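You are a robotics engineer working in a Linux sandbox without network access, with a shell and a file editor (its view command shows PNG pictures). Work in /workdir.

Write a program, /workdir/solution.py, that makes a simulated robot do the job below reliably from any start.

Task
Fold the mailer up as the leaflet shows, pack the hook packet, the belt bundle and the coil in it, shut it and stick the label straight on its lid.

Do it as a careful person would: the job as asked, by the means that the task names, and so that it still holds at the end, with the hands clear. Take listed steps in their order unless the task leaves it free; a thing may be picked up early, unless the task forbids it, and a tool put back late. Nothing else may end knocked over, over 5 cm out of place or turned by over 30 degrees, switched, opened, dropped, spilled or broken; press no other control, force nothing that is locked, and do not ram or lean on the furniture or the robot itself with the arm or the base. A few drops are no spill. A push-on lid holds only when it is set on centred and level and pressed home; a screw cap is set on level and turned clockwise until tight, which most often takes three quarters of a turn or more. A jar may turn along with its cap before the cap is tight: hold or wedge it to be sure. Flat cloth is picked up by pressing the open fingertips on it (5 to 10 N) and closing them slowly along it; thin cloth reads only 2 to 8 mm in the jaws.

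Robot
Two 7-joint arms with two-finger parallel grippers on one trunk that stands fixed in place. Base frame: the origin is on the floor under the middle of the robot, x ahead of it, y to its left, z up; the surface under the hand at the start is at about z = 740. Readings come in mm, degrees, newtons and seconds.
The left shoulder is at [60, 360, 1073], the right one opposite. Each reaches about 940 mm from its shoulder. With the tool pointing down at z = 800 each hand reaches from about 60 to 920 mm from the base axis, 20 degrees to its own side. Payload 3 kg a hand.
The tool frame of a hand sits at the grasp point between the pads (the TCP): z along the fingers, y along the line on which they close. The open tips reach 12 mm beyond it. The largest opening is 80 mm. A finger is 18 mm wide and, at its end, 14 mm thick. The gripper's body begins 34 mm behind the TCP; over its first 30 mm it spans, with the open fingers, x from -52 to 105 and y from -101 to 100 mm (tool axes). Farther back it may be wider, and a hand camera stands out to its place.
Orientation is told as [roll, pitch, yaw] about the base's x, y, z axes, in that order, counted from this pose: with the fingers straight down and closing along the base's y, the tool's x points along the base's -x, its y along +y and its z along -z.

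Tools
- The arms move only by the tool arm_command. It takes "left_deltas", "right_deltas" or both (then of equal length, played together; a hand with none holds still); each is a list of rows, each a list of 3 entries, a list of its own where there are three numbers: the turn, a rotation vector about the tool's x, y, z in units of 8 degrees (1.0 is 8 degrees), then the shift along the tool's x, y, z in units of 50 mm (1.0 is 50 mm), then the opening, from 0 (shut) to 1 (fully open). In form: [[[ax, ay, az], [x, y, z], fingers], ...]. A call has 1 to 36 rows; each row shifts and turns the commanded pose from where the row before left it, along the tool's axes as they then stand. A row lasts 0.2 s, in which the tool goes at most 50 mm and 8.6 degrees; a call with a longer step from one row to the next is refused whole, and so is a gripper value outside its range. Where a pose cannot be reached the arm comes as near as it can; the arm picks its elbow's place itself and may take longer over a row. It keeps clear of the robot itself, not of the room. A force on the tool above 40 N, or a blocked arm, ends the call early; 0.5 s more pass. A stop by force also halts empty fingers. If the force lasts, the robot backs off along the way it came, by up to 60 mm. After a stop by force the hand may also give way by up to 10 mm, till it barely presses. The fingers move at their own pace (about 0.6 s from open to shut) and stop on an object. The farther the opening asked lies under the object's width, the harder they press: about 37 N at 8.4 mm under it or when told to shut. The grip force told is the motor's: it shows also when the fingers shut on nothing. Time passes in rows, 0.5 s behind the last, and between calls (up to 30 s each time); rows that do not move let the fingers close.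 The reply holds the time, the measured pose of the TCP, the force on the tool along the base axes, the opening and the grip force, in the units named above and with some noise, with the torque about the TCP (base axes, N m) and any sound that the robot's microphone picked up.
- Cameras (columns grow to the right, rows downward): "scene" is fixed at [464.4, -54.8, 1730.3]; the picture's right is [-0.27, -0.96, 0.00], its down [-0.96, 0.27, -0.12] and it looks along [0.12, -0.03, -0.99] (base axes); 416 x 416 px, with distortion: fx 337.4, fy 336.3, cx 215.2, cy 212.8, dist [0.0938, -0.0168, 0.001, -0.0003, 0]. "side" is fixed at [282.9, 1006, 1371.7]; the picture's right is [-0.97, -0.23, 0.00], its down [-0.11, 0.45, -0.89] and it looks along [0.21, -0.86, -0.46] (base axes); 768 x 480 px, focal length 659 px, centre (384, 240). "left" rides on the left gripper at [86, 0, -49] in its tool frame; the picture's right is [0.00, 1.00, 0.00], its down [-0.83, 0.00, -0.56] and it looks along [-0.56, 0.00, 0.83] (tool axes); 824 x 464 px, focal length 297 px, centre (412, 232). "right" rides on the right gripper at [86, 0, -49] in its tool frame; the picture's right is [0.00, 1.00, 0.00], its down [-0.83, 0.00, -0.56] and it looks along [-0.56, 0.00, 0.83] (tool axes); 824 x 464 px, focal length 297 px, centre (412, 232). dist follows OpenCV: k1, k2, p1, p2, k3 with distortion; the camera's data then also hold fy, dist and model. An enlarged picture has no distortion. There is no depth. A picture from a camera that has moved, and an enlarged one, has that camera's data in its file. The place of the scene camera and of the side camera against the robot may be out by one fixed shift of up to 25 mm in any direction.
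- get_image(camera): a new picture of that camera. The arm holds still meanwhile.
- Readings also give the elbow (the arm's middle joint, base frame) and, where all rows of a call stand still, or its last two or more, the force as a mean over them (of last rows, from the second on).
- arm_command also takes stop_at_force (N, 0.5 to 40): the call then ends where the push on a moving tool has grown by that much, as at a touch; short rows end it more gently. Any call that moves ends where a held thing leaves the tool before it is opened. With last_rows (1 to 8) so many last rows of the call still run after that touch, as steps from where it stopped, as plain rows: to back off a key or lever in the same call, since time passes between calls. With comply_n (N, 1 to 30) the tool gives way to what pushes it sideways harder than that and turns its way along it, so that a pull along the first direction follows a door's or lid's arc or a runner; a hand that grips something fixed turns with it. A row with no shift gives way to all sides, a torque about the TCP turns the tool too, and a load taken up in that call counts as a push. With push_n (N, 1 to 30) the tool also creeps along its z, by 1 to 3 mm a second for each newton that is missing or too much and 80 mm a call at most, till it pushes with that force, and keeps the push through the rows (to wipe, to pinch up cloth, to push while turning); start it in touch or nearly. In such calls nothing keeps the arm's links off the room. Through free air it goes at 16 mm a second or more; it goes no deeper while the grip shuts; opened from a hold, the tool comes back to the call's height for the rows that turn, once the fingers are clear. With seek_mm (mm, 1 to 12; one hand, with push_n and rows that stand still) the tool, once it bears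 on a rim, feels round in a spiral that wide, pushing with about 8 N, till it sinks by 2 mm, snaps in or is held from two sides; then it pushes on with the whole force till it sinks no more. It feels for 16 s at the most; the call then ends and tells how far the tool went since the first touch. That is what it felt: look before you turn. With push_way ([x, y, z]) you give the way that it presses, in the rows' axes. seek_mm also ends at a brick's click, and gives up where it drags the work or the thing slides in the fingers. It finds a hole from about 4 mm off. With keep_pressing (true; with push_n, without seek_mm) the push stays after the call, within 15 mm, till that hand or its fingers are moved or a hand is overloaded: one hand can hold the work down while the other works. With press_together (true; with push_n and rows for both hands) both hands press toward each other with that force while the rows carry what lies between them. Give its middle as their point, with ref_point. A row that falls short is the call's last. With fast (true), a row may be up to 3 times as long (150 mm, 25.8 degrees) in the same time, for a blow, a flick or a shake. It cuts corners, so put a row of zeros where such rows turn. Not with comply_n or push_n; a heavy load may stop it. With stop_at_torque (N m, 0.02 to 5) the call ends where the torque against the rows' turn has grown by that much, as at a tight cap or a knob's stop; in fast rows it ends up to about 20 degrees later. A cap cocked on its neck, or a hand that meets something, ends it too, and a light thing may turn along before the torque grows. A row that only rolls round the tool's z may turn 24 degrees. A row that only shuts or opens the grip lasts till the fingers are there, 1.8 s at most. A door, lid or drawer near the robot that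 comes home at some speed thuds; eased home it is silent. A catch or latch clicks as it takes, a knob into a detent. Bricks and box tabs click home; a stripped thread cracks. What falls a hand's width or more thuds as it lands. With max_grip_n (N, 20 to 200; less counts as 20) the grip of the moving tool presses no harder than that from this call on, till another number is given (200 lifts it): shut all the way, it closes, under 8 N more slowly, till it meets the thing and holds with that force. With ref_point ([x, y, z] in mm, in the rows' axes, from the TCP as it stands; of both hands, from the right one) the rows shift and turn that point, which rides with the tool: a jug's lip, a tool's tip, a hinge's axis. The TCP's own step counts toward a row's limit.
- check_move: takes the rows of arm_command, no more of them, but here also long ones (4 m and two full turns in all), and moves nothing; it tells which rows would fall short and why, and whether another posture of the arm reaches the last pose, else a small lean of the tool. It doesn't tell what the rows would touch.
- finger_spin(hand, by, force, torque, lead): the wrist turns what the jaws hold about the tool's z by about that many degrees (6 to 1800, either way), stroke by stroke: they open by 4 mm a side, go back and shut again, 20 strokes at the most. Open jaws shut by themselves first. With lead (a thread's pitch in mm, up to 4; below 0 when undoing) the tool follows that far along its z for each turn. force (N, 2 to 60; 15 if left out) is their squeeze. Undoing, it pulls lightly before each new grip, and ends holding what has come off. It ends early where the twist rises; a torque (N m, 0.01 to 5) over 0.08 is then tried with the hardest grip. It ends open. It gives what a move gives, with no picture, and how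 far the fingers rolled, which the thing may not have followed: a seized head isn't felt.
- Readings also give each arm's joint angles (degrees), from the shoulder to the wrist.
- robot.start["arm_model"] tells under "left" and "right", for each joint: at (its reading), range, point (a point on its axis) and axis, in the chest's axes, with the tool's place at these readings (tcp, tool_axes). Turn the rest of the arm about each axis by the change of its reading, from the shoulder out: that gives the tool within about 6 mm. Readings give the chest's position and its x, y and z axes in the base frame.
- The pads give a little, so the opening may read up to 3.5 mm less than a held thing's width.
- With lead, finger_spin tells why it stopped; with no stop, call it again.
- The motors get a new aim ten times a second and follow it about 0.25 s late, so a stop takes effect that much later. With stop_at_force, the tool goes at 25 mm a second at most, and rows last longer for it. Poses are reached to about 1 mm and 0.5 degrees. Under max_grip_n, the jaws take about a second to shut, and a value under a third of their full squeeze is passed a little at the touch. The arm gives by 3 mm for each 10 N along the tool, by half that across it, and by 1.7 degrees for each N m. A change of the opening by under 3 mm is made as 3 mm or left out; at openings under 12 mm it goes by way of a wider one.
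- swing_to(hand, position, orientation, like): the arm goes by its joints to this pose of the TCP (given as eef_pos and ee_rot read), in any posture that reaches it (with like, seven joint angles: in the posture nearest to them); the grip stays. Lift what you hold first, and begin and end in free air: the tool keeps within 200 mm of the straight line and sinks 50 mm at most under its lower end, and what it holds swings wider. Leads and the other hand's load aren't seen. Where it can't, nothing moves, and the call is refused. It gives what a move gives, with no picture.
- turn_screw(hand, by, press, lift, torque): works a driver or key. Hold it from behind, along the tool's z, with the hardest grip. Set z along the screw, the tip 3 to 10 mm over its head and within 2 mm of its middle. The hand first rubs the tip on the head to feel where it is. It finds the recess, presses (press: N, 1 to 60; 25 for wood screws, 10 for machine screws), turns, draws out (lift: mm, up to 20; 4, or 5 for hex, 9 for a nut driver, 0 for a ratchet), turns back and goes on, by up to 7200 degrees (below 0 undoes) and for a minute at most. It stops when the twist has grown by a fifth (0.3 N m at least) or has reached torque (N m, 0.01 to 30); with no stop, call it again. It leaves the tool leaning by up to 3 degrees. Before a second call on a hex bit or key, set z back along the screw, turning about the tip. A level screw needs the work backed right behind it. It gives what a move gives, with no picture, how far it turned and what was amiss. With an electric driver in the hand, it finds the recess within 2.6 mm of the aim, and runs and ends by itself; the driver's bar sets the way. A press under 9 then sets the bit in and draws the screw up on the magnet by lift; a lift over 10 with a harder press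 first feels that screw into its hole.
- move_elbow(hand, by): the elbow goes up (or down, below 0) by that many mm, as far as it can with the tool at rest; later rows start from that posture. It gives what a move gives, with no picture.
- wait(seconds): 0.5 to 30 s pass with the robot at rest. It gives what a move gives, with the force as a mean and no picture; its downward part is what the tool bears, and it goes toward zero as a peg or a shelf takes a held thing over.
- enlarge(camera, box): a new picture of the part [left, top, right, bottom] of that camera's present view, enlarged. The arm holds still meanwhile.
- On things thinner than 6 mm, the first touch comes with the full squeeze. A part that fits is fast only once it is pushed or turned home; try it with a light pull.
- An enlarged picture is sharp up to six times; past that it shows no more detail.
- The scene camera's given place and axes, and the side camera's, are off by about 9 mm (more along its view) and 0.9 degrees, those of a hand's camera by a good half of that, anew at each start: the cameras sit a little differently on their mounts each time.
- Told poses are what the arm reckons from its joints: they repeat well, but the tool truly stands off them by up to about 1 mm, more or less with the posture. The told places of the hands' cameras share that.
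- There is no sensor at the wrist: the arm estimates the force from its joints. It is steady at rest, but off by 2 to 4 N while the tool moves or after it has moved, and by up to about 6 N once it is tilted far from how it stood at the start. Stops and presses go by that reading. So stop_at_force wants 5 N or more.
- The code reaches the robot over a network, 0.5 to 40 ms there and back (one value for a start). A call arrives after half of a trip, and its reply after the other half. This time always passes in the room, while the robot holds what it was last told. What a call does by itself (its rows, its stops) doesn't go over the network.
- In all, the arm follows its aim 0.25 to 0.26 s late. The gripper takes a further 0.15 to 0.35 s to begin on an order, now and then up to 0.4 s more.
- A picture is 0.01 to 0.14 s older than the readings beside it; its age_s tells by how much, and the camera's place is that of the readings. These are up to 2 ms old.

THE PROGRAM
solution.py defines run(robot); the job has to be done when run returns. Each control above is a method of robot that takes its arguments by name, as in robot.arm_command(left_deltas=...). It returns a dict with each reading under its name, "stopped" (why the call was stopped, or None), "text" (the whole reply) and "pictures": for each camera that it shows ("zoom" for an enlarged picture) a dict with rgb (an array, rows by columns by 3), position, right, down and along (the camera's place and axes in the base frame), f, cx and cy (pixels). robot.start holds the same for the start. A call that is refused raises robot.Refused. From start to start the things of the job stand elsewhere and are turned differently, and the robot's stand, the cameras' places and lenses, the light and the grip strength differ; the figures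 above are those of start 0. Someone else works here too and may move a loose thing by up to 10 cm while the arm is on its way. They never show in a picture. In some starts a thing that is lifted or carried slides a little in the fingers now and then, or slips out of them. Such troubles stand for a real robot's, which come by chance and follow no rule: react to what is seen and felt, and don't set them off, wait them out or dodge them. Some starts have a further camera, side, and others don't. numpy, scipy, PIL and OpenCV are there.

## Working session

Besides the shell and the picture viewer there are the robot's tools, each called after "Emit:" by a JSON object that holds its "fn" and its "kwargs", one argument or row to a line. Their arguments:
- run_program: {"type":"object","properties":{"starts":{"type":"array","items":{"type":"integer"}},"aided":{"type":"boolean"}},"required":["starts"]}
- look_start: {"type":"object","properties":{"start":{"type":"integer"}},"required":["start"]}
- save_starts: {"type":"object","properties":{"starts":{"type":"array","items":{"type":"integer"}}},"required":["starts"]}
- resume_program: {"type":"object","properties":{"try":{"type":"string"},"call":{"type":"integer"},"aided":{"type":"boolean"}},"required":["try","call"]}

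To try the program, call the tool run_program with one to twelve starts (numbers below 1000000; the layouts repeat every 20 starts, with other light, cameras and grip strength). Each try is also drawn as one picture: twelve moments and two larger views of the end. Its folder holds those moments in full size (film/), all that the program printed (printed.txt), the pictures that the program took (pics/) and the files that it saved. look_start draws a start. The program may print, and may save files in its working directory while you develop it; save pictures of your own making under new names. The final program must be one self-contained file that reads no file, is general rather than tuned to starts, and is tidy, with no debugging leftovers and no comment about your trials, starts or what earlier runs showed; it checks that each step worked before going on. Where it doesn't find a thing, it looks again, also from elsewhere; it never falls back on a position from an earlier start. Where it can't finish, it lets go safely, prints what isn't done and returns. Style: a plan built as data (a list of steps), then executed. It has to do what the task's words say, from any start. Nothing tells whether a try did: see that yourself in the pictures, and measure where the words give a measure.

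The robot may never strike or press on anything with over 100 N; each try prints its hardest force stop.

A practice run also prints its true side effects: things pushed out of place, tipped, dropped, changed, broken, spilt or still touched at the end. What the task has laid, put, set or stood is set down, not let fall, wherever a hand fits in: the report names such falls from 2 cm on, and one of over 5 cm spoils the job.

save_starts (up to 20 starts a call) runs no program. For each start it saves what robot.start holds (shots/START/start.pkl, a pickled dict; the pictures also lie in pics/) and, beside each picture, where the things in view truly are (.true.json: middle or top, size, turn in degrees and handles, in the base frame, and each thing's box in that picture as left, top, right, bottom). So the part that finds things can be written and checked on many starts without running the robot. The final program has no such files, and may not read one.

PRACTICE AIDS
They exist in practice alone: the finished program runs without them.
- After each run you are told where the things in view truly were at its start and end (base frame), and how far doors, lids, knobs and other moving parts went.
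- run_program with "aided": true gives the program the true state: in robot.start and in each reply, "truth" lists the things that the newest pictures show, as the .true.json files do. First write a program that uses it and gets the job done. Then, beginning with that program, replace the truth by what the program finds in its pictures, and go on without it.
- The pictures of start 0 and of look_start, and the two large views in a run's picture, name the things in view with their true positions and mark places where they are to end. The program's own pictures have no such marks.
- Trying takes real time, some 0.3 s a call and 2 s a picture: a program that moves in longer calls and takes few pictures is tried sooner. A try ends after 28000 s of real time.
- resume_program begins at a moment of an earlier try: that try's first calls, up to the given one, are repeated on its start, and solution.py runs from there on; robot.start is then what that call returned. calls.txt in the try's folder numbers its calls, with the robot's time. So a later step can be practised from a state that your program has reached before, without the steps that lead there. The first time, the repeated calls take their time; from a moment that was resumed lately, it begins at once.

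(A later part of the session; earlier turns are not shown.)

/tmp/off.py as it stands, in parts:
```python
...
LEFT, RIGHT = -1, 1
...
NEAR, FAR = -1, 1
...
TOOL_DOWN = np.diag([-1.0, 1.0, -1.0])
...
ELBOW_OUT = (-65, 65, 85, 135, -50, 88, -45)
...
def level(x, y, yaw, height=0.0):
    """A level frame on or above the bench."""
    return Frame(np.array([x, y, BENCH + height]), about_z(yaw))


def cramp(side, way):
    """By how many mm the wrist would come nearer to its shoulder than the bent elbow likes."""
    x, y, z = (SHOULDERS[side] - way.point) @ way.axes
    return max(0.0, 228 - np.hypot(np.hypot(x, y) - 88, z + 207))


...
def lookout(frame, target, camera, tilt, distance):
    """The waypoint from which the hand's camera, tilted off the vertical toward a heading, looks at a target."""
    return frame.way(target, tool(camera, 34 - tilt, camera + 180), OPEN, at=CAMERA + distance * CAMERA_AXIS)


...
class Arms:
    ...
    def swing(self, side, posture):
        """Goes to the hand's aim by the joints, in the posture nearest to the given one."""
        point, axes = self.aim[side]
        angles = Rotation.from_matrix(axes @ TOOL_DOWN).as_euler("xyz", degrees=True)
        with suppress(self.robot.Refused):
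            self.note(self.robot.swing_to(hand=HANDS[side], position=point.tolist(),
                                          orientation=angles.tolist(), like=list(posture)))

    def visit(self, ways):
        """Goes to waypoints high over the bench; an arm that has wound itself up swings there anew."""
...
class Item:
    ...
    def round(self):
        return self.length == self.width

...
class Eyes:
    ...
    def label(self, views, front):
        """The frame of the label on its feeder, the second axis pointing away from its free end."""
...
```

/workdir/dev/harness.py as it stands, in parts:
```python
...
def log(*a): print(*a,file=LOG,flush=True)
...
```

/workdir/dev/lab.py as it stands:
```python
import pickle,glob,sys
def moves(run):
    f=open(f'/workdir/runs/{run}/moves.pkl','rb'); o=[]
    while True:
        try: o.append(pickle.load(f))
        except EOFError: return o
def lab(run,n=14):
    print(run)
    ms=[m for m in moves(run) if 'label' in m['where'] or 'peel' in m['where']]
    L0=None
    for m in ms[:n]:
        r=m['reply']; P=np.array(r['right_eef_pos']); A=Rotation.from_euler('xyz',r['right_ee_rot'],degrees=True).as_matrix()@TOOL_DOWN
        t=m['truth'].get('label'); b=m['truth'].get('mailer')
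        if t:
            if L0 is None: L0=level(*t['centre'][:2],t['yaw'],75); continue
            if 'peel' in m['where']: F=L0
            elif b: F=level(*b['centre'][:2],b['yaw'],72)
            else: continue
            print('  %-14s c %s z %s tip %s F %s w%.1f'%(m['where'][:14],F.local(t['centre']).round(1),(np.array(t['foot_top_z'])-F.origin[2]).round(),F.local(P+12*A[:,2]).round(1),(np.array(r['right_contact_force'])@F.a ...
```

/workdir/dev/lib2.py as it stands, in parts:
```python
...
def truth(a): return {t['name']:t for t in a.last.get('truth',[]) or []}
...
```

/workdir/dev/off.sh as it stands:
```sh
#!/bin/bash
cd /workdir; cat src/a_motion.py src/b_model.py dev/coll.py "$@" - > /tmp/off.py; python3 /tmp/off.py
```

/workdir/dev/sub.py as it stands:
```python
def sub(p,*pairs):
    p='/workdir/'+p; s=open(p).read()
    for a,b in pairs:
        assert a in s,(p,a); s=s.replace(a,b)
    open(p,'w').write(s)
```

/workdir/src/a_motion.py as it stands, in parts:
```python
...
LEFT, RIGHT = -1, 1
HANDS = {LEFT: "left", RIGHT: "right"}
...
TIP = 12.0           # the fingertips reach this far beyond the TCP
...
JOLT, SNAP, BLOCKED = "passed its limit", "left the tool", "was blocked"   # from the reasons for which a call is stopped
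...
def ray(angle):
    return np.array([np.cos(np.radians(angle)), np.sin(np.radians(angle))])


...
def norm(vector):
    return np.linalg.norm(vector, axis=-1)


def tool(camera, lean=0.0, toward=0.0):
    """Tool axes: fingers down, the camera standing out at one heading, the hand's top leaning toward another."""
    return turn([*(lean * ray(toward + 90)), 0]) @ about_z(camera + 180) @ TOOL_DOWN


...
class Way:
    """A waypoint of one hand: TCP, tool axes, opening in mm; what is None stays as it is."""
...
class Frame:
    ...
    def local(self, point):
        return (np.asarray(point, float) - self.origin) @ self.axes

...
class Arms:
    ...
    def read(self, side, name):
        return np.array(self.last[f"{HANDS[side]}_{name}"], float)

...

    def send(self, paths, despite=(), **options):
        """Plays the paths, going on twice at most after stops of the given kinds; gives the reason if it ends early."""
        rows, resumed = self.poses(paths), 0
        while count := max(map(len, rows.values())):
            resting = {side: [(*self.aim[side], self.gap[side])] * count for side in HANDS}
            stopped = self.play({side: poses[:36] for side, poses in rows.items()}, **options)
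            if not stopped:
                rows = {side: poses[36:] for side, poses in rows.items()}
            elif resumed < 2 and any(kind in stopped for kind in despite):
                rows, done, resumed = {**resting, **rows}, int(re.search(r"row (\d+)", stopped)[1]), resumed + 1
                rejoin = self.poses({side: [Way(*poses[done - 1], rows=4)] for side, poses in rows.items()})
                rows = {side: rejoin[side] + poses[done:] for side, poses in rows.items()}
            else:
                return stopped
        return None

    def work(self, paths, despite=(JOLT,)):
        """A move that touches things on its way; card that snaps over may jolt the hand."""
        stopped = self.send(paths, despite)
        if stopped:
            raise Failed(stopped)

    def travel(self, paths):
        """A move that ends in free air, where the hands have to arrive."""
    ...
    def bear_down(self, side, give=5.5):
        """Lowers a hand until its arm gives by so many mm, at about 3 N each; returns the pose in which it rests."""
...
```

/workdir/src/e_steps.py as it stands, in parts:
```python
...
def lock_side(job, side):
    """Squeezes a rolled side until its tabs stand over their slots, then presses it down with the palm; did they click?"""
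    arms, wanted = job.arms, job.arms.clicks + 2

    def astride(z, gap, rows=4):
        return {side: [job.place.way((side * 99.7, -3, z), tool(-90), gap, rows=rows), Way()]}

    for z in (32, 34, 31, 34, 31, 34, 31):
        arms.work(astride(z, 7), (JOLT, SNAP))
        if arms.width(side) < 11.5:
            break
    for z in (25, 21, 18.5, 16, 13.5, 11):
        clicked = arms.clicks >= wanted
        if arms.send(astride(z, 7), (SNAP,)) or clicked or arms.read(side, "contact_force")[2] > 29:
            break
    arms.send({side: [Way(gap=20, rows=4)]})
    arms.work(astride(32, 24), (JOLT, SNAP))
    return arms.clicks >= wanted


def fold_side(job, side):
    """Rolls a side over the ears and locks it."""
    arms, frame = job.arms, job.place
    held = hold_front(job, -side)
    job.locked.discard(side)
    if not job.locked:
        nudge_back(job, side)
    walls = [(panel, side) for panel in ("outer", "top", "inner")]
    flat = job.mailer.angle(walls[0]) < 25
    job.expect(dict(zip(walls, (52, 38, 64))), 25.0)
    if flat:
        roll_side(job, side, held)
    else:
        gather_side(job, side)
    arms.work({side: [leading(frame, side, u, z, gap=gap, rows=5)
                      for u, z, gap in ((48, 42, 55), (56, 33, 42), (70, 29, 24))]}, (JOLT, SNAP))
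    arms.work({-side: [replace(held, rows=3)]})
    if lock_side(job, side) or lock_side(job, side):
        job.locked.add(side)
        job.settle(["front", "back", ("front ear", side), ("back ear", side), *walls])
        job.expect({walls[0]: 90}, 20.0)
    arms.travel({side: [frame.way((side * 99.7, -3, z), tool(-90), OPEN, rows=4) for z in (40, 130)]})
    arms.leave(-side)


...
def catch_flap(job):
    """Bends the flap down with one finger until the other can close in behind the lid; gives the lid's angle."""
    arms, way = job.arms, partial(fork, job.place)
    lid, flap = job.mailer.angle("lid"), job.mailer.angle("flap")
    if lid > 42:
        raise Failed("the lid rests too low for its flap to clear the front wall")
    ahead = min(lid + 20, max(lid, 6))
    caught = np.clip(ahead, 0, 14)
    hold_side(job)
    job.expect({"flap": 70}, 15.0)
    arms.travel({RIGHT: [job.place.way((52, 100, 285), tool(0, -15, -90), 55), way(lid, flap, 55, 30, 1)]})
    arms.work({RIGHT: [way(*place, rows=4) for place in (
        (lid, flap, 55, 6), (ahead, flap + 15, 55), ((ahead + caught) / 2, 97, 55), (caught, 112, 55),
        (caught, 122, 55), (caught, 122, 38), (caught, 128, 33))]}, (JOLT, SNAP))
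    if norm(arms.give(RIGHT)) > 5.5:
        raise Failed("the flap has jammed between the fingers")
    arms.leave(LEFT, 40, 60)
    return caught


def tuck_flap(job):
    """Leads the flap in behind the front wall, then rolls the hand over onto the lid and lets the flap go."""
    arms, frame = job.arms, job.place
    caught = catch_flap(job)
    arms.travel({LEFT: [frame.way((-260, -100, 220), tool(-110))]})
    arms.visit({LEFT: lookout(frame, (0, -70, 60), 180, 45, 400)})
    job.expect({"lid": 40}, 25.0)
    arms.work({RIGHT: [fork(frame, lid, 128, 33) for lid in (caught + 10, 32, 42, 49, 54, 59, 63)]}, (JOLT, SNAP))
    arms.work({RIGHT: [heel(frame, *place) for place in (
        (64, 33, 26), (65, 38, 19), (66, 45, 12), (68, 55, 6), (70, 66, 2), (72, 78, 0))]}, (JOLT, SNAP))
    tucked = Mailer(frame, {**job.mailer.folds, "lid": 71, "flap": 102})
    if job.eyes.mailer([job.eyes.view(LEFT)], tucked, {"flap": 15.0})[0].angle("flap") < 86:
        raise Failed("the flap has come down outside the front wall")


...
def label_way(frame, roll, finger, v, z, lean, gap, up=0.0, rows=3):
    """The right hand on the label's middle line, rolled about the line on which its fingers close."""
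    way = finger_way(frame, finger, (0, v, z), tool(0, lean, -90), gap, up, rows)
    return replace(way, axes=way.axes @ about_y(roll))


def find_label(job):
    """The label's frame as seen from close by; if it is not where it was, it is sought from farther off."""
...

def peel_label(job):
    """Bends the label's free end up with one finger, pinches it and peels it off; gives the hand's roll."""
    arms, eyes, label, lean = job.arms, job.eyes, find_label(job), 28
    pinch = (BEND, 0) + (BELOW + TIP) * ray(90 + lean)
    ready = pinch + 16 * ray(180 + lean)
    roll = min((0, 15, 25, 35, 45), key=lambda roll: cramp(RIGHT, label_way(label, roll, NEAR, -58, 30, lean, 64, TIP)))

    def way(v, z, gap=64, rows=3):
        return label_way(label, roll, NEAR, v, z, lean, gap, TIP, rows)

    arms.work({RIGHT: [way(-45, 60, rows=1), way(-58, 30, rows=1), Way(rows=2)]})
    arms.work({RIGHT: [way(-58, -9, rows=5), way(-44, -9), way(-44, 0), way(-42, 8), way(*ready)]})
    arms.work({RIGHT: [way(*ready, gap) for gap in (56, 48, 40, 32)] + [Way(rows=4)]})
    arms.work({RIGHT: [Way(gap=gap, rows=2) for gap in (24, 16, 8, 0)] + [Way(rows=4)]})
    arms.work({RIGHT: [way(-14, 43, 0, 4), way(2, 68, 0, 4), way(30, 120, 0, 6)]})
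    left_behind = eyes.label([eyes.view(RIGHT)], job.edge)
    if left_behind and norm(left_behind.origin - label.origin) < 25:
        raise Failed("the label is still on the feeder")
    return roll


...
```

```bash
cd /workdir; python3 - <<'E'
exec(open('/workdir/dev/sub.py').read())
sub('src/a_motion.py',
('''    def send(self, paths, despite=(), **options):
        """Plays the paths, going on twice at most after stops of the given kinds; gives the reason if it ends early."""
''','''    def lost_touch(self, stopped):
        """Whether a stop only tells that something has left fingers that stand apart."""
        return SNAP in stopped and any(f"{name} hand" in stopped and self.gap[side] > 20 for side, name in HANDS.items())

    def send(self, paths, despite=(), **options):
        """Plays the paths, going on a few times after stops of the given kinds; gives the reason if it ends early."""
'''),
('elif resumed < 2 and any(kind in stopped for kind in despite):','elif resumed < 3 and (self.lost_touch(stopped) or any(kind in stopped for kind in despite)):'))
sub('src/e_steps.py',
('arms.work(astride(32, 24), (JOLT, SNAP))','arms.work(astride(32, 24))'),
('(70, 29, 24))]}, (JOLT, SNAP))','(70, 29, 24))]})'),
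('(caught, 128, 33))]}, (JOLT, SNAP))','(caught, 128, 33))]})'),
('54, 59, 63)]}, (JOLT, SNAP))','54, 59, 63)]})'),
('(72, 78, 0))]}, (JOLT, SNAP))','(72, 78, 0))]})'),
('ready = pinch + 16 * ray(180 + lean)','ready = pinch + 8 * ray(180 + lean)'),
('''    arms.work({RIGHT: [way(-58, -9, rows=5), way(-44, -9), way(-44, 0), way(-42, 8), way(*ready)]})
    arms.work({RIGHT: [way(*ready, gap) for gap in (56, 48, 40, 32)] + [Way(rows=4)]})
    arms.work({RIGHT: [Way(gap=gap, rows=2) for gap in (24, 16, 8, 0)] + [Way(rows=4)]})
''','''    arms.work({RIGHT: [way(-58, -9, rows=5)] + [way(v, z) for v, z in (
        (-44, -9), (-44, 0), (-42.5, 8), (-40, 15), (-36, 19.5), ready)]})
    arms.work({RIGHT: [way(*ready, gap) for gap in range(56, 8, -8)] + [Way(rows=4)]})
    arms.work({RIGHT: [Way(gap=gap, rows=2) for gap in (8, 0)] + [Way(rows=4)]})
'''),
('''    if left_behind and norm(left_behind.origin - label.origin) < 25:
        raise Failed''','''    if left_behind and norm(left_behind.origin - label.origin) < 45:
        draw_label_out(job, left_behind, label.local(left_behind.origin)[1])
        raise Failed'''),
('''def peel_label(job):''','''def draw_label_out(job, label, slid):
    """Drags a label that has slid back on the feeder forward again with a fingertip."""
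    def way(v, z, rows=1):
        return label.way((0, v, z), tool(0), 0, rows=rows)

    if slid > 5:
        job.arms.travel({RIGHT: [way(15, 60), way(15, 4)]})
        z = label.local(job.arms.bear_down(RIGHT, 2.5).point)[2] - TIP - 1.5
        job.arms.work({RIGHT: [way(15 - slid, z, 10), Way(), way(15 - slid, 40, 4)]})


def peel_label(job):'''))
E
sed -n '/^class Frame/,/^def level/p' src/a_motion.py; sed -n '/^def finger_way/,/^$/p' src/*.py; sed -n 95,120p dev/harness.py; cat dev/dev.sh
```

```text
class Frame:
    """A place with axes of its own."""
    origin: np.ndarray
    axes: np.ndarray

    @property
    def yaw(self):
        return heading(self.axes[:, 0])

    def point(self, local):
        return np.asarray(local, float) @ self.axes.T + self.origin

    def local(self, point):
        return (np.asarray(point, float) - self.origin) @ self.axes

    def moved(self, *shift):
        return Frame(self.point(shift), self.axes)

    def turned(self, rotation, pivot):
        """This frame after a rotation about a point, both told in its own axes."""
        return Frame(self.point(np.subtract(pivot, rotation @ pivot)), self.axes @ rotation)

    def way(self, local, axes, gap=None, at=(0, 0, TIP), rows=1):
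        """The waypoint that brings the tool's point `at` to a place in this frame."""
        axes = self.axes @ axes
        return Way(self.point(local) - axes @ np.asarray(at, float), axes, gap, rows)

    def carrying(self, way, goal, rows=1):
        """Where a waypoint that rides with this frame comes when the frame moves to a goal."""
        return goal.way(self.local(way.point), self.axes.T @ way.axes, at=(0, 0, 0), rows=rows)


def level(x, y, yaw, height=0.0):
def finger_way(frame, finger, local, axes, gap, up=0.0, rows=1):
    """Places the inner face of the finger on the side -1 or 1 of the frame's second axis, `up` above its tip."""
    return frame.way(local, axes, gap, at=(0, finger * np.sign(axes[1, 1]) * gap / 2, TIP - up), rows=rows)

                n=i.name if i else 'label'
                if n in R.truth and (step.name.startswith(('pack the '+n,'move the')) and i or 'label' in step.name and not i): log('  ',n,R.truth[n]['centre'],R.truth[n]['yaw'],R.truth[n]['tilt'],'believed',(job.items[i].origin.round() if i else ''))
            freeze=lambda v: ('F',v.origin,v.axes) if isinstance(v,Frame) else v
            pickle.dump(dict(n=R.n,next=index+1,job={k:freeze(v) for k,v in vars(job).items() if k not in('arms','eyes','mailer','items','packed')},frame=freeze(job.mailer.frame),folds=job.mailer.folds,items={i.name:freeze(f) for i,f in job.items.items()},packed=[i.name for i in job.packed],eyes=(job.eyes.mount,job.eyes.cast),truth=R.truth),open('s%d.pkl'%index,'wb'))
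            log('-- saved s%d at call %d, real %.0f s'%(index,R.n,time.time()-t0))
        if after: after(job,R)
        print('ok to step',min(last,len(PLAN)-1))
    except (Failed,robot.Refused) as f:
        print('GAVE UP at',R.tag,':',f); job.let_go()
    except Exception:
        log(traceback.format_exc()); raise
#!/bin/bash
# usage: dev/dev.sh 'args for dev_run' [extra file]
cd /workdir; { cat src/*.py dev/harness.py $2; echo "def run(robot): dev_run(robot,$1)"; } > solution.py; python3 -m py_compile solution.py
```

```bash
cd /workdir; cat > dev/e7.py <<'E'
def label_test(job,R):
    import os
    n=int(os.getcwd().split('start')[-1]); arms=job.arms
    err={31:2.5,44:-2.5,56:-2,42:2}.get(n,0)
    log('== 16 label test err',err)
    arms.visit({LEFT: lookout(level(450,0,-90), (0, 0, 45), 180, 58, 560)}); arms.swing(RIGHT,ELBOW_OUT)
    if n in (42,56):
        label=find_label(job)
        way=lambda v,z,rows=1: label.way((0,v,z),tool(0),0,rows=rows)
        arms.travel({RIGHT:[way(5,60),way(5,4)]}); z=label.local(arms.bear_down(RIGHT,2.5).point)[2]-TIP-1.5
        arms.work({RIGHT:[way(27,z,10),Way(),way(27,40,4)]})
        moved=find_label(job); slid=label.local(moved.origin)[1]; log('PUSHED',label.local(moved.origin).round(1),moved.yaw-label.yaw,R.truth['label feeder']['centre'])
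        draw_label_out(job,moved,slid)
        back=find_label(job); log('DRAWN',label.local(back.origin).round(1),back.yaw-label.yaw,R.truth['label feeder']['centre'])
    fl=find_label
    globals()['find_label']=lambda job: fl(job).moved(0,err,0)
    peel_label(job)
E
dev/dev.sh 'truth_folds=False,last=0,after=label_test' dev/e7.py
```

```text
(no output)
```

Emit:
{"fn": "run_program", "kwargs": {
  "starts": [39,23,31,44,42,56],
  "aided": true
}}

```text
start 39: the program ran to its end; ended at 75 s after 22 calls; force stops 0; side effects: sample label is still touched; picture: runs/085_start39/film.png
truly, at the start (base frame, mm): mailer middle [523.0, -183.0, 741.0], turned -68.0 degrees; hook packet middle [551.0, 221.0, 748.0], turned -56.0 degrees; mailer inside top [527.0, -182.0, 743.0], turned -68.0 degrees; belt bundle middle [562.0, 104.0, 748.0], turned -146.0 degrees; coil middle [437.0, 148.0, 748.0], turned -70.0 degrees; label middle [535.0, -510.0, 815.0], turned -81.0 degrees; mailer right front ear middle [489.0, -331.0, 741.0], turned to -0.0 degrees (shut 90.0, open 0.0); mailer left inner wall middle [444.0, 15.0, 741.0], turned to 0.0 degrees (shut 90.0, open 0.0); mailer front wall middle [441.0, -216.0, 741.0], turned to 0.0 degrees (shut 90.0, open 0.0); mailer right outer wall middle [575.0, -311.0, 741.0], turned to -0.0 degrees (shut 90.0, open 0.0); mailer left wall top middle [458.0, -20.0, 741.0], turned to 0.0 degrees (shut 90.0, open 0.0); mailer right wall top middle [589.0, -346.0, 741.0], turned to 0.0 degrees (shut 90.0, open 0.0); mailer left outer wall middle [472.0, -55.0, 741.0], turned to -0.0 degrees (shut 90.0, open 0.0); mailer left back ear middle [558.0, -36.0, 741.0], turned to 0.0 degrees (shut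 90.0, open 0.0); mailer right back ear middle [650.0, -265.0, 741.0], turned to 0.0 degrees (shut 90.0, open 0.0); mailer right inner wall middle [603.0, -381.0, 741.0], turned to 0.0 degrees (shut 90.0, open 0.0)
truly, at the end (base frame, mm): mailer middle [523.0, -183.0, 741.0], turned -68.0 degrees; hook packet middle [551.0, 221.0, 748.0], turned -56.0 degrees; mailer inside top [527.0, -182.0, 743.0], turned -68.0 degrees; belt bundle middle [562.0, 104.0, 748.0], turned -146.0 degrees; coil middle [437.0, 148.0, 748.0], turned -70.0 degrees; label middle [579.0, -502.0, 906.0], turned -81.0 degrees; label feeder middle [573.0, -504.0, 777.0], turned -81.0 degrees; mailer right inner wall middle [603.0, -381.0, 741.0], turned to 0.0 degrees (shut 90.0, open 0.0); mailer right wall top middle [589.0, -346.0, 741.0], turned to 0.0 degrees (shut 90.0, open 0.0); mailer right front ear middle [489.0, -331.0, 741.0], turned to -0.0 degrees (shut 90.0, open 0.0); mailer right outer wall middle [575.0, -311.0, 741.0], turned to -0.0 degrees (shut 90.0, open 0.0); mailer right back ear middle [650.0, -265.0, 741.0], turned to 0.0 degrees (shut 90.0, open 0.0); mailer front wall middle [441.0, -216.0, 741.0], turned to 0.0 degrees (shut 90.0, open 0.0); mailer right lid wing middle [730.0, -227.0, 741.0], turned to 0.0 degrees (shut 90.0, open 0.0); mailer back wall middle [606.0, -150.0, 741.0], turned to -0.0 degrees (shut 90.0, open 0.0); mailer lid middle [686.0, -118.0, 741.0], turned to -0.0 degrees (shut 90.0, open 0.0)
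truly, parts that move: mailer right front ear turns from 90 (shut) to 0 (open) degrees: -0 at the start, -0 to -0 on the way, -0 at the end; mailer left inner wall turns from 90 (shut) to 0 (open) degrees: 0 at the start, 0 to 0 on the way, 0 at the end; mailer front wall turns from 90 (shut) to 0 (open) degrees: 0 at the start, 0 to 0 on the way, 0 at the end; mailer right outer wall turns from 90 (shut) to 0 (open) degrees: -0 at the start, -0 to -0 on the way, -0 at the end; mailer left wall top turns from 90 (shut) to 0 (open) degrees: 0 at the start, 0 to 0 on the way, 0 at the end; mailer right wall top turns from 90 (shut) to 0 (open) degrees: 0 at the start, 0 to 0 on the way, 0 at the end; mailer left outer wall turns from 90 (shut) to 0 (open) degrees: -0 at the start, -0 to -0 on the way, -0 at the end; mailer left back ear turns from 90 (shut) to 0 (open) degrees: 0 at the start, 0 to 0 on the way, 0 at the end
ok to step 0

start 23: the program ran to its end; ended at 74 s after 22 calls; force stops 0; side effects: sample label is still touched; picture: runs/085_start23/film.png
truly, at the start (base frame, mm): mailer middle [570.0, -25.0, 741.0], turned 71.0 degrees; hook packet middle [390.0, 428.0, 748.0], turned 131.0 degrees; mailer inside top [566.0, -24.0, 743.0], turned 71.0 degrees; belt bundle middle [669.0, 289.0, 748.0], turned 164.0 degrees; coil middle [565.0, 273.0, 748.0], turned 50.0 degrees; label middle [572.0, -390.0, 815.0], turned -60.0 degrees; mailer left front ear middle [611.0, -171.0, 741.0], turned to -0.0 degrees (shut 90.0, open 0.0); mailer left outer wall middle [525.0, -155.0, 741.0], turned to -0.0 degrees (shut 90.0, open 0.0); mailer front wall middle [653.0, -54.0, 741.0], turned to 0.0 degrees (shut 90.0, open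 0.0); mailer left wall top middle [512.0, -191.0, 741.0], turned to 0.0 degrees (shut 90.0, open 0.0); mailer left inner wall middle [500.0, -226.0, 741.0], turned to 0.0 degrees (shut 90.0, open 0.0); mailer right inner wall middle [640.0, 176.0, 741.0], turned to 0.0 degrees (shut 90.0, open 0.0); label feeder middle [605.0, -371.0, 777.0], turned -60.0 degrees; mailer right wall top middle [628.0, 141.0, 741.0], turned to 0.0 degrees (shut 90.0, open 0.0); mailer left back ear middle [447.0, -113.0, 741.0], turned to 0.0 degrees (shut 90.0, open 0.0); mailer right back ear middle [529.0, 121.0, 741.0], turned to 0.0 degrees (shut 90.0, open 0.0)
truly, at the end (base frame, mm): mailer middle [570.0, -25.0, 741.0], turned 71.0 degrees; hook packet middle [390.0, 428.0, 748.0], turned 131.0 degrees; mailer inside top [566.0, -24.0, 743.0], turned 71.0 degrees; belt bundle middle [669.0, 289.0, 748.0], turned 164.0 degrees; coil middle [565.0, 273.0, 748.0], turned 50.0 degrees; label middle [611.0, -367.0, 907.0], turned -60.0 degrees; label feeder middle [605.0, -371.0, 777.0], turned -60.0 degrees; mailer left inner wall middle [500.0, -226.0, 741.0], turned to 0.0 degrees (shut 90.0, open 0.0); mailer left wall top middle [512.0, -191.0, 741.0], turned to 0.0 degrees (shut 90.0, open 0.0); mailer left front ear middle [611.0, -171.0, 741.0], turned to -0.0 degrees (shut 90.0, open 0.0); mailer left outer wall middle [525.0, -155.0, 741.0], turned to -0.0 degrees (shut 90.0, open 0.0); mailer left back ear middle [447.0, -113.0, 741.0], turned to 0.0 degrees (shut 90.0, open 0.0); mailer front wall middle [653.0, -54.0, 741.0], turned to 0.0 degrees (shut 90.0, open 0.0); mailer right lid wing middle [443.0, 144.0, 741.0], turned to 0.0 degrees (shut 90.0, open 0.0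); mailer left lid wing middle [366.0, -78.0, 741.0], turned to 0.0 degrees (shut 90.0, open 0.0); mailer right back ear middle [529.0, 121.0, 741.0], turned to 0.0 degrees (shut 90.0, open 0.0)
truly, parts that move: mailer left front ear turns from 90 (shut) to 0 (open) degrees: -0 at the start, -0 to -0 on the way, -0 at the end; mailer left outer wall turns from 90 (shut) to 0 (open) degrees: -0 at the start, -0 to -0 on the way, -0 at the end; mailer front wall turns from 90 (shut) to 0 (open) degrees: 0 at the start, 0 to 0 on the way, 0 at the end; mailer left wall top turns from 90 (shut) to 0 (open) degrees: 0 at the start, 0 to 0 on the way, 0 at the end; mailer left inner wall turns from 90 (shut) to 0 (open) degrees: 0 at the start, 0 to 0 on the way, 0 at the end; mailer right inner wall turns from 90 (shut) to 0 (open) degrees: 0 at the start, 0 to 0 on the way, 0 at the end; mailer right wall top turns from 90 (shut) to 0 (open) degrees: 0 at the start, 0 to 0 on the way, 0 at the end; mailer left back ear turns from 90 (shut) to 0 (open) degrees: 0 at the start, 0 to 0 on the way, 0 at the end
ok to step 0

start 31: the program ran to its end; ended at 70 s after 22 calls; force stops 0; side effects: sample label is still touched; picture: runs/085_start31/film.png
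truly, at the start (base frame, mm): mailer middle [454.0, 48.0, 741.0], turned -94.0 degrees; hook packet middle [637.0, 293.0, 748.0], turned -105.0 degrees; mailer inside top [458.0, 48.0, 743.0], turned -94.0 degrees; belt bundle middle [368.0, 273.0, 748.0], turned -110.0 degrees; coil middle [513.0, 370.0, 748.0], turned -172.0 degrees; label middle [586.0, -205.0, 815.0], turned -79.0 degrees; label feeder middle [623.0, -198.0, 777.0], turned -79.0 degrees; mailer right back ear middle [533.0, -81.0, 741.0], turned to 0.0 degrees (shut 90.0, open 0.0); mailer right wall top middle [442.0, -127.0, 741.0], turned to 0.0 degrees (shut 90.0, open 0.0); mailer right outer wall middle [445.0, -89.0, 741.0], turned to -0.0 degrees (shut 90.0, open 0.0); mailer right inner wall middle [440.0, -164.0, 741.0], turned to 0.0 degrees (shut 90.0, open 0.0); mailer right lid wing middle [621.0, -81.0, 741.0], turned to 0.0 degrees (shut 90.0, open 0.0); mailer right front ear middle [359.0, -69.0, 741.0], turned to -0.0 degrees (shut 90.0, open 0.0); mailer back wall middle [543.0, 42.0, 741.0], turned to -0.0 degrees (shut 90.0, open 0.0); mailer left inner wall middle [469.0, 261.0, 741.0], turned to 0.0 degrees (shut 90.0, open 0.0); mailer lid middle [629.0, 36.0, 741.0], turned to -0.0 degrees (shut 90.0, open 0.0)
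truly, at the end (base frame, mm): mailer middle [454.0, 48.0, 741.0], turned -94.0 degrees; hook packet middle [637.0, 293.0, 748.0], turned -105.0 degrees; mailer inside top [458.0, 48.0, 743.0], turned -94.0 degrees; belt bundle middle [368.0, 273.0, 748.0], turned -110.0 degrees; coil middle [513.0, 370.0, 748.0], turned -172.0 degrees; label middle [635.0, -195.0, 902.0], turned -78.0 degrees; label feeder middle [623.0, -198.0, 777.0], turned -79.0 degrees; mailer right lid wing middle [621.0, -81.0, 741.0], turned to 0.0 degrees (shut 90.0, open 0.0); mailer right back ear middle [533.0, -81.0, 741.0], turned to 0.0 degrees (shut 90.0, open 0.0); mailer right inner wall middle [440.0, -164.0, 741.0], turned to 0.0 degrees (shut 90.0, open 0.0); mailer right wall top middle [442.0, -127.0, 741.0], turned to 0.0 degrees (shut 90.0, open 0.0); mailer right outer wall middle [445.0, -89.0, 741.0], turned to -0.0 degrees (shut 90.0, open 0.0); mailer lid middle [629.0, 36.0, 741.0], turned to -0.0 degrees (shut 90.0, open 0.0); mailer tuck flap middle [712.0, 31.0, 741.0], turned to -0.0 degrees (shut 90.0, open 0.0); mailer back wall middle [543.0, 42.0, 741.0], turned to -0.0 degrees (shut 90.0, open 0.0); mailer right front ear middle [359.0, -69.0, 741.0], turned to -0.0 degrees (shut 90.0, open 0.0)
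truly, parts that move: mailer right back ear turns from 90 (shut) to 0 (open) degrees: 0 at the start, 0 to 0 on the way, 0 at the end; mailer right wall top turns from 90 (shut) to 0 (open) degrees: 0 at the start, 0 to 0 on the way, 0 at the end; mailer right outer wall turns from 90 (shut) to 0 (open) degrees: -0 at the start, -0 to -0 on the way, -0 at the end; mailer right inner wall turns from 90 (shut) to 0 (open) degrees: 0 at the start, 0 to 0 on the way, 0 at the end; mailer right lid wing turns from 90 (shut) to 0 (open) degrees: 0 at the start, 0 to 0 on the way, 0 at the end; mailer right front ear turns from 90 (shut) to 0 (open) degrees: -0 at the start, -0 to -0 on the way, -0 at the end; mailer back wall turns from 90 (shut) to 0 (open) degrees: -0 at the start, -0 to -0 on the way, -0 at the end; mailer left inner wall turns from 90 (shut) to 0 (open) degrees: 0 at the start, 0 to 0 on the way, 0 at the end
ok to step 0

start 44: the program ran to its end; ended at 71 s after 22 calls; force stops 0; side effects: sample label is still touched; picture: runs/085_start44/film.png
truly, at the start (base frame, mm): mailer middle [508.0, -65.0, 741.0], turned -108.0 degrees; hook packet middle [455.0, 245.0, 748.0], turned -6.0 degrees; mailer inside top [512.0, -67.0, 743.0], turned -108.0 degrees; belt bundle middle [403.0, 168.0, 748.0], turned -133.0 degrees; coil middle [605.0, 316.0, 748.0], turned 142.0 degrees; label middle [683.0, -401.0, 815.0], turned -91.0 degrees; mailer left inner wall middle [576.0, 137.0, 741.0], turned to 0.0 degrees (shut 90.0, open 0.0); mailer right lid wing middle [637.0, -232.0, 741.0], turned to 0.0 degrees (shut 90.0, open 0.0); label feeder middle [721.0, -402.0, 777.0], turned -91.0 degrees; mailer right back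 ear middle [551.0, -210.0, 741.0], turned to 0.0 degrees (shut 90.0, open 0.0); mailer left wall top middle [564.0, 102.0, 741.0], turned to 0.0 degrees (shut 90.0, open 0.0); mailer left outer wall middle [552.0, 66.0, 741.0], turned to -0.0 degrees (shut 90.0, open 0.0); mailer right wall top middle [452.0, -232.0, 741.0], turned to 0.0 degrees (shut 90.0, open 0.0); mailer right inner wall middle [440.0, -267.0, 741.0], turned to 0.0 degrees (shut 90.0, open 0.0); mailer right outer wall middle [464.0, -196.0, 741.0], turned to -0.0 degrees (shut 90.0, open 0.0); mailer left front ear middle [465.0, 80.0, 741.0], turned to -0.0 degrees (shut 90.0, open 0.0)
truly, at the end (base frame, mm): mailer middle [508.0, -65.0, 741.0], turned -108.0 degrees; hook packet middle [455.0, 245.0, 748.0], turned -6.0 degrees; mailer inside top [512.0, -67.0, 743.0], turned -108.0 degrees; belt bundle middle [403.0, 168.0, 748.0], turned -133.0 degrees; coil middle [605.0, 316.0, 748.0], turned 142.0 degrees; label middle [730.0, -402.0, 898.0], turned -91.0 degrees; label feeder middle [721.0, -402.0, 777.0], turned -91.0 degrees; mailer right lid wing middle [637.0, -232.0, 741.0], turned to 0.0 degrees (shut 90.0, open 0.0); mailer right back ear middle [551.0, -210.0, 741.0], turned to 0.0 degrees (shut 90.0, open 0.0); mailer tuck flap middle [753.0, -147.0, 741.0], turned to -0.0 degrees (shut 90.0, open 0.0); mailer lid middle [674.0, -121.0, 741.0], turned to -0.0 degrees (shut 90.0, open 0.0); mailer right inner wall middle [440.0, -267.0, 741.0], turned to 0.0 degrees (shut 90.0, open 0.0); mailer right wall top middle [452.0, -232.0, 741.0], turned to 0.0 degrees (shut 90.0, open 0.0); mailer right outer wall middle [464.0, -196.0, 741.0], turned to -0.0 degrees (shut 90.0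, open 0.0); mailer back wall middle [592.0, -93.0, 741.0], turned to -0.0 degrees (shut 90.0, open 0.0); mailer left inner wall middle [576.0, 137.0, 741.0], turned to 0.0 degrees (shut 90.0, open 0.0)
truly, parts that move: mailer left inner wall turns from 90 (shut) to 0 (open) degrees: 0 at the start, 0 to 0 on the way, 0 at the end; mailer right lid wing turns from 90 (shut) to 0 (open) degrees: 0 at the start, 0 to 0 on the way, 0 at the end; mailer right back ear turns from 90 (shut) to 0 (open) degrees: 0 at the start, 0 to 0 on the way, 0 at the end; mailer left wall top turns from 90 (shut) to 0 (open) degrees: 0 at the start, 0 to 0 on the way, 0 at the end; mailer left outer wall turns from 90 (shut) to 0 (open) degrees: -0 at the start, -0 to -0 on the way, -0 at the end; mailer right wall top turns from 90 (shut) to 0 (open) degrees: 0 at the start, 0 to 0 on the way, 0 at the end; mailer right inner wall turns from 90 (shut) to 0 (open) degrees: 0 at the start, 0 to 0 on the way, 0 at the end; mailer right outer wall turns from 90 (shut) to 0 (open) degrees: -0 at the start, -0 to -0 on the way, -0 at the end
ok to step 0

start 42: the program ran to its end; ended at 97 s after 32 calls; force stops 0; side effects: sample label is still touched; picture: runs/085_start42/film.png
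truly, at the start (base frame, mm): mailer middle [483.0, 18.0, 741.0], turned -113.0 degrees; hook packet middle [561.0, 451.0, 748.0], turned 102.0 degrees; mailer inside top [487.0, 16.0, 743.0], turned -113.0 degrees; belt bundle middle [370.0, 338.0, 748.0], turned -117.0 degrees; coil middle [482.0, 321.0, 748.0], turned 93.0 degrees; label middle [527.0, -330.0, 815.0], turned -123.0 degrees; mailer right back ear middle [514.0, -130.0, 741.0], turned to 0.0 degrees (shut 90.0, open 0.0); mailer left front ear middle [452.0, 166.0, 741.0], turned to -0.0 degrees (shut 90.0, open 0.0); mailer right lid wing middle [598.0, -159.0, 741.0], turned to 0.0 degrees (shut 90.0, open 0.0); mailer left inner wall middle [567.0, 214.0, 741.0], turned to 0.0 degrees (shut 90.0, open 0.0); mailer right outer wall middle [429.0, -109.0, 741.0], turned to -0.0 degrees (shut 90.0, open 0.0); mailer right wall top middle [414.0, -144.0, 741.0], turned to 0.0 degrees (shut 90.0, open 0.0); mailer left wall top middle [552.0, 180.0, 741.0], turned to 0.0 degrees (shut 90.0, open 0.0); mailer back wall middle [565.0, -17.0, 741.0], turned to -0.0 degrees (shut 90.0, open 0.0); mailer right inner wall middle [399.0, -178.0, 741.0], turned to 0.0 degrees (shut 90.0, open 0.0); mailer lid middle [644.0, -51.0, 741.0], turned to -0.0 degrees (shut 90.0, open 0.0)
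truly, at the end (base frame, mm): mailer middle [483.0, 18.0, 741.0], turned -113.0 degrees; hook packet middle [561.0, 451.0, 748.0], turned 102.0 degrees; mailer inside top [487.0, 16.0, 743.0], turned -113.0 degrees; belt bundle middle [370.0, 338.0, 748.0], turned -117.0 degrees; coil middle [482.0, 321.0, 748.0], turned 93.0 degrees; label middle [569.0, -359.0, 902.0], turned -124.0 degrees; label feeder middle [559.0, -351.0, 777.0], turned -123.0 degrees; mailer right lid wing middle [598.0, -159.0, 741.0], turned to 0.0 degrees (shut 90.0, open 0.0); mailer right back ear middle [514.0, -130.0, 741.0], turned to 0.0 degrees (shut 90.0, open 0.0); mailer right inner wall middle [399.0, -178.0, 741.0], turned to 0.0 degrees (shut 90.0, open 0.0); mailer right wall top middle [414.0, -144.0, 741.0], turned to 0.0 degrees (shut 90.0, open 0.0); mailer right outer wall middle [429.0, -109.0, 741.0], turned to -0.0 degrees (shut 90.0, open 0.0); mailer lid middle [644.0, -51.0, 741.0], turned to -0.0 degrees (shut 90.0, open 0.0); mailer tuck flap middle [721.0, -84.0, 741.0], turned to -0.0 degrees (shut 90.0, open 0.0); mailer back wall middle [565.0, -17.0, 741.0], turned to -0.0 degrees (shut 90.0, open 0.0); mailer left inner wall middle [567.0, 214.0, 741.0], turned to 0.0 degrees (shut 90.0, open 0.0)
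truly, parts that move: mailer right back ear turns from 90 (shut) to 0 (open) degrees: 0 at the start, 0 to 0 on the way, 0 at the end; mailer left front ear turns from 90 (shut) to 0 (open) degrees: -0 at the start, -0 to -0 on the way, -0 at the end; mailer right lid wing turns from 90 (shut) to 0 (open) degrees: 0 at the start, 0 to 0 on the way, 0 at the end; mailer left inner wall turns from 90 (shut) to 0 (open) degrees: 0 at the start, 0 to 0 on the way, 0 at the end; mailer right outer wall turns from 90 (shut) to 0 (open) degrees: -0 at the start, -0 to -0 on the way, -0 at the end; mailer right wall top turns from 90 (shut) to 0 (open) degrees: 0 at the start, 0 to 0 on the way, 0 at the end; mailer left wall top turns from 90 (shut) to 0 (open) degrees: 0 at the start, 0 to 0 on the way, 0 at the end; mailer back wall turns from 90 (shut) to 0 (open) degrees: -0 at the start, -0 to -0 on the way, -0 at the end
ok to step 0

start 56: the program ran to its end; ended at 99 s after 33 calls; force stops 0; side effects: sample label is still touched; picture: runs/085_start56/film.png
truly, at the start (base frame, mm): mailer middle [545.0, -76.0, 741.0], turned -48.0 degrees; hook packet middle [800.0, 319.0, 748.0], turned -174.0 degrees; mailer inside top [548.0, -74.0, 743.0], turned -48.0 degrees; belt bundle middle [548.0, 352.0, 748.0], turned 126.0 degrees; coil middle [490.0, 163.0, 748.0], turned -12.0 degrees; label middle [498.0, -383.0, 815.0], turned -110.0 degrees; mailer right outer wall middle [637.0, -179.0, 741.0], turned to -0.0 degrees (shut 90.0, open 0.0); mailer right wall top middle [662.0, -207.0, 741.0], turned to 0.0 degrees (shut 90.0, open 0.0); mailer right inner wall middle [687.0, -235.0, 741.0], turned to 0.0 degrees (shut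 90.0, open 0.0); mailer right front ear middle [562.0, -227.0, 741.0], turned to -0.0 degrees (shut 90.0, open 0.0); mailer right back ear middle [692.0, -110.0, 741.0], turned to 0.0 degrees (shut 90.0, open 0.0); mailer front wall middle [479.0, -135.0, 741.0], turned to 0.0 degrees (shut 90.0, open 0.0); mailer back wall middle [611.0, -17.0, 741.0], turned to -0.0 degrees (shut 90.0, open 0.0); mailer right lid wing middle [753.0, -47.0, 741.0], turned to 0.0 degrees (shut 90.0, open 0.0); label feeder middle [534.0, -396.0, 777.0], turned -110.0 degrees; mailer left lid wing middle [597.0, 128.0, 741.0], turned to 0.0 degrees (shut 90.0, open 0.0)
truly, at the end (base frame, mm): mailer middle [545.0, -76.0, 741.0], turned -48.0 degrees; hook packet middle [800.0, 319.0, 748.0], turned -174.0 degrees; mailer inside top [548.0, -74.0, 743.0], turned -48.0 degrees; belt bundle middle [548.0, 352.0, 748.0], turned 126.0 degrees; coil middle [490.0, 163.0, 748.0], turned -12.0 degrees; label middle [540.0, -398.0, 900.0], turned -110.0 degrees; label feeder middle [534.0, -396.0, 777.0], turned -110.0 degrees; mailer right front ear middle [562.0, -227.0, 741.0], turned to -0.0 degrees (shut 90.0, open 0.0); mailer right inner wall middle [687.0, -235.0, 741.0], turned to 0.0 degrees (shut 90.0, open 0.0); mailer right wall top middle [662.0, -207.0, 741.0], turned to 0.0 degrees (shut 90.0, open 0.0); mailer right outer wall middle [637.0, -179.0, 741.0], turned to -0.0 degrees (shut 90.0, open 0.0); mailer front wall middle [479.0, -135.0, 741.0], turned to 0.0 degrees (shut 90.0, open 0.0); mailer right back ear middle [692.0, -110.0, 741.0], turned to 0.0 degrees (shut 90.0, open 0.0); mailer left front ear middle [397.0, -42.0, 741.0], turned to -0.0 degrees (shut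 90.0, open 0.0); mailer back wall middle [611.0, -17.0, 741.0], turned to -0.0 degrees (shut 90.0, open 0.0); mailer left lid wing middle [597.0, 128.0, 741.0], turned to 0.0 degrees (shut 90.0, open 0.0)
truly, parts that move: mailer right outer wall turns from 90 (shut) to 0 (open) degrees: -0 at the start, -0 to -0 on the way, -0 at the end; mailer right wall top turns from 90 (shut) to 0 (open) degrees: 0 at the start, 0 to 0 on the way, 0 at the end; mailer right inner wall turns from 90 (shut) to 0 (open) degrees: 0 at the start, 0 to 0 on the way, 0 at the end; mailer right front ear turns from 90 (shut) to 0 (open) degrees: -0 at the start, -0 to -0 on the way, -0 at the end; mailer right back ear turns from 90 (shut) to 0 (open) degrees: 0 at the start, 0 to 0 on the way, 0 at the end; mailer front wall turns from 90 (shut) to 0 (open) degrees: 0 at the start, 0 to 0 on the way, 0 at the end; mailer back wall turns from 90 (shut) to 0 (open) degrees: -0 at the start, -0 to -0 on the way, -0 at the end; mailer right lid wing turns from 90 (shut) to 0 (open) degrees: 0 at the start, 0 to 0 on the way, 0 at the end
ok to step 0
```

```bash
cd /workdir; cat > dev/peel.py <<'E'
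import os
def peel(pat):
  for d in sorted(glob.glob('/workdir/runs/'+pat)):
    run=os.path.basename(d)
    try: ms=moves(run)
    except Exception as e: continue
    ms=[m for m in ms if m['where'].startswith('peel_label')]
    L0=None; out=[]
    for m in ms:
        t=m['truth'].get('label')
        if not t: out.append('?'); continue
        if L0 is None: L0=level(*t['centre'][:2],t['yaw'],75)
        r=m['reply']; P=np.array(r['right_eef_pos']); A=Rotation.from_euler('xyz',r['right_ee_rot'],degrees=True).as_matrix()@TOOL_DOWN
        tip=L0.local(P+12*A[:,2])
        out.append('v%.0f/z%.0f/t%d(%.1f,%.1f,w%.0f)'%(L0.local(t['centre'])[1],t['foot_top_z'][1]-L0.origin[2],t['tilt'],tip[1],tip[2],r['right_width']))
    if ms: print(run,' '.join(out[1:5]),'| n',len(out),'d %.1f'%norm(np.array(t['centre'])-P), 'foot %.0f'%(t['foot_top_z'][0]-P[2]))
E
dev/off.sh dev/lab.py dev/peel.py <<<"peel('085*'); peel('084_start[25]*')"; grep -H "PUSHED\|DRAWN\|^edge" runs/085*/log.txt | cut -c6-100; grep -h "draw_label\|bear_down" runs/085_start42/log.txt | cut -c1-100
```

```text
085_start23 v3/z25/t19(1.6,21.6,w64) v3/z26/t19(-18.3,10.5,w16) v6/z33/t12(-18.3,10.5,w0) v45/z132/t65(38.3,109.8,w0) | n 5 d 31.4 foot -70
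085_start31 v6/z25/t0(5.0,21.4,w64) v6/z25/t0(-15.7,10.4,w16) v11/z29/t4(-15.7,10.4,w0) v50/z128/t65(40.5,109.7,w0) | n 5 d 35.9 foot -74
085_start39 v5/z23/t0(1.0,21.7,w64) v3/z26/t20(-20.0,10.7,w16) v6/z33/t12(-20.0,10.8,w0) v45/z132/t65(36.5,109.7,w0) | n 5 d 32.7 foot -70
085_start42 v5/z23/t0(1.6,22.1,w64) v5/z24/t0(-17.7,10.3,w16) v9/z28/t1(-19.2,10.5,w0) v49/z128/t65(38.5,110.3,w0) | n 5 d 37.8 foot -75
085_start44 v4/z22/t0(-2.3,24.0,w64) v8/z21/t13(-21.6,10.8,w17) v-5/z53/t61(-20.6,13.3,w0) v47/z124/t65(34.6,110.4,w0) | n 5 d 42.3 foot -79
085_start56 v3/z21/t0(-1.9,22.4,w64) v4/z22/t0(-22.4,10.7,w16) v8/z27/t0(-21.4,11.3,w0) v45/z126/t65(33.2,110.2,w0) | n 5 d 39.9 foot -76
084_start23 v2/z17/t0(-4.4,17.6,w64) v8/z13/t7(-17.7,10.8,w32) v21/z1/t0(-17.7,10.8,w0) v21/z1/t0(38.2,109.6,w0) | n 10 d 45.9 foot -82
084_start25 v1/z16/t0(-6.8,17.7,w64) v2/z16/t0(-20.5,10.8,w32) v8/z27/t1(-20.6,10.3,w0) v47/z127/t65(36.0,109.5,w0) | n 5 d 38.2 foot -75
084_start29 v2/z16/t0(-6.9,19.1,w64) v2/z17/t0(-20.6,12.1,w32) v8/z28/t1(-21.1,12.2,w0) v47/z126/t65(35.9,111.0,w0) | n 5 d 38.5 foot -76
084_start50 v1/z16/t0(-6.0,17.2,w64) v1/z19/t13(-19.4,9.8,w32) v5/z32/t10(-19.5,9.9,w0) v44/z132/t65(37.5,109.3,w0) | n 5 d 31.7 foot -70
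084_start53 v2/z14/t0(-7.2,17.4,w64) v2/z15/t0(-20.4,9.9,w32) v-11/z57/t71(-20.3,11.6,w0) v47/z124/t65(36.0,109.7,w0) | n 5 d 41.2 foot -78
084_start57 v2/z16/t0(-5.9,17.6,w64) v2/z17/t0(-18.9,10.1,w32) v9/z28/t1(-20.0,10.4,w0) v48/z127/t65(37.1,109.6,w0) | n 5 d 38.1 foot -74
085_start23/log.txt:edge 321.25 back 900.0 spot (np.int64(470), 30) mount {-1: [2.3, 3.3, 1.4, 
085_start31/log.txt:edge 271.25 back 895.0 spot (np.int64(490), 190) mount {-1: [-1.1, -0.4, 4.
085_start39/log.txt:edge 321.25 back 895.0 spot (np.int64(480), 0) mount {-1: [-7.4, -4.6, 2.7,
085_start42/log.txt:edge 223.75 back 725.0 spot (np.int64(510), 170) mount {-1: [0.6, -5.1, 10.
085_start42/log.txt:PUSHED [-0.3  1.4  0. ] -0.48098737007309467 [559.0, -351.0, 777.0]
085_start42/log.txt:DRAWN [-0.4  1.4  0. ] -0.5236640017884469 [559.0, -351.0, 777.0]
085_start44/log.txt:edge 321.25 back 867.5 spot (np.int64(480), 0) mount {-1: [2.9, -1.2, -8.8,
085_start56/log.txt:edge 368.75 back 887.5 spot (np.float64(503.75), 130) mount {-1: [2.3, -6.6
085_start56/log.txt:PUSHED [-0. -0.  0.] 0.0042439669823721715 [534.0, -396.0, 777.0]
085_start56/log.txt:DRAWN [-0. -0.  0.] -0.04247083974392751 [534.0, -396.0, 777.0]
 18  53.5 bear_down:319/label_test R[2,1,2] w0.0 J[-75,52,73,136,-72,53,-7] >483,18,741 y-113 t0 
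 19  54.8 bear_down:319/label_test R[0,0,7] w0.0 m3 J[-75,52,73,136,-72,53,-7] >483,18,741 y-113 t0 
```

```bash
cd /workdir; python3 - <<'E'
exec(open('/workdir/dev/sub.py').read())
import re
s=open('src/e_steps.py').read()
a=s.index('def draw_label_out'); b=s.index('def peel_label'); open('src/e_steps.py','w').write(s[:a]+s[b:])
sub('src/e_steps.py',
('''    roll = min((0, 15, 25, 35, 45), key=lambda roll: cramp(RIGHT, label_way(label, roll, NEAR, -58, 30, lean, 64, TIP)))

    def way(v, z, gap=64, rows=3):''','''    short = np.clip(job.label_slid - 13, 0, 7)   # keeps the finger off the feeder if less of the label stands out
    roll = min((0, 15, 25, 35, 45), key=lambda roll: cramp(RIGHT, label_way(label, roll, NEAR, -58, 30, lean, 46, TIP)))

    def way(v, z, gap=46, rows=3):'''),
('''    arms.work({RIGHT: [way(-58, -9, rows=5)] + [way(v, z) for v, z in (
        (-44, -9), (-44, 0), (-42.5, 8), (-40, 15), (-36, 19.5), ready)]})
    arms.work({RIGHT: [way(*ready, gap) for gap in range(56, 8, -8)] + [Way(rows=4)]})
''','''    arms.work({RIGHT: [way(v - short, z) for v, z in ((-58, 12), (-58, -7), (-44, -7), (-44, 0), (-42.5, 8), (-40, 15))]
                      + [way(-36, 19.5), way(*ready)]})
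    arms.work({RIGHT: [way(*ready, gap) for gap in (38, 31, 24, 16)] + [Way(rows=2)]})
'''),
('        draw_label_out(job, left_behind, label.local(left_behind.origin)[1])\n','        job.label_slid += label.local(left_behind.origin)[1]\n'))
E
sed -n '/^class Job/,/def place/p' src/d_job.py
```

```text
class Job:
    """What is known of the bench and of the things on it."""

    def __init__(self, robot):
        self.arms = Arms(robot)
        self.eyes = Eyes(self.arms)
        self.mailer = self.label = self.feeder = None
        self.items, self.packed, self.doubts = {}, set(), {}
        self.edge = self.back = self.bare = self.spot = None
        self.locked, self.labelled = set(), False

    @property
    def place(self):
```

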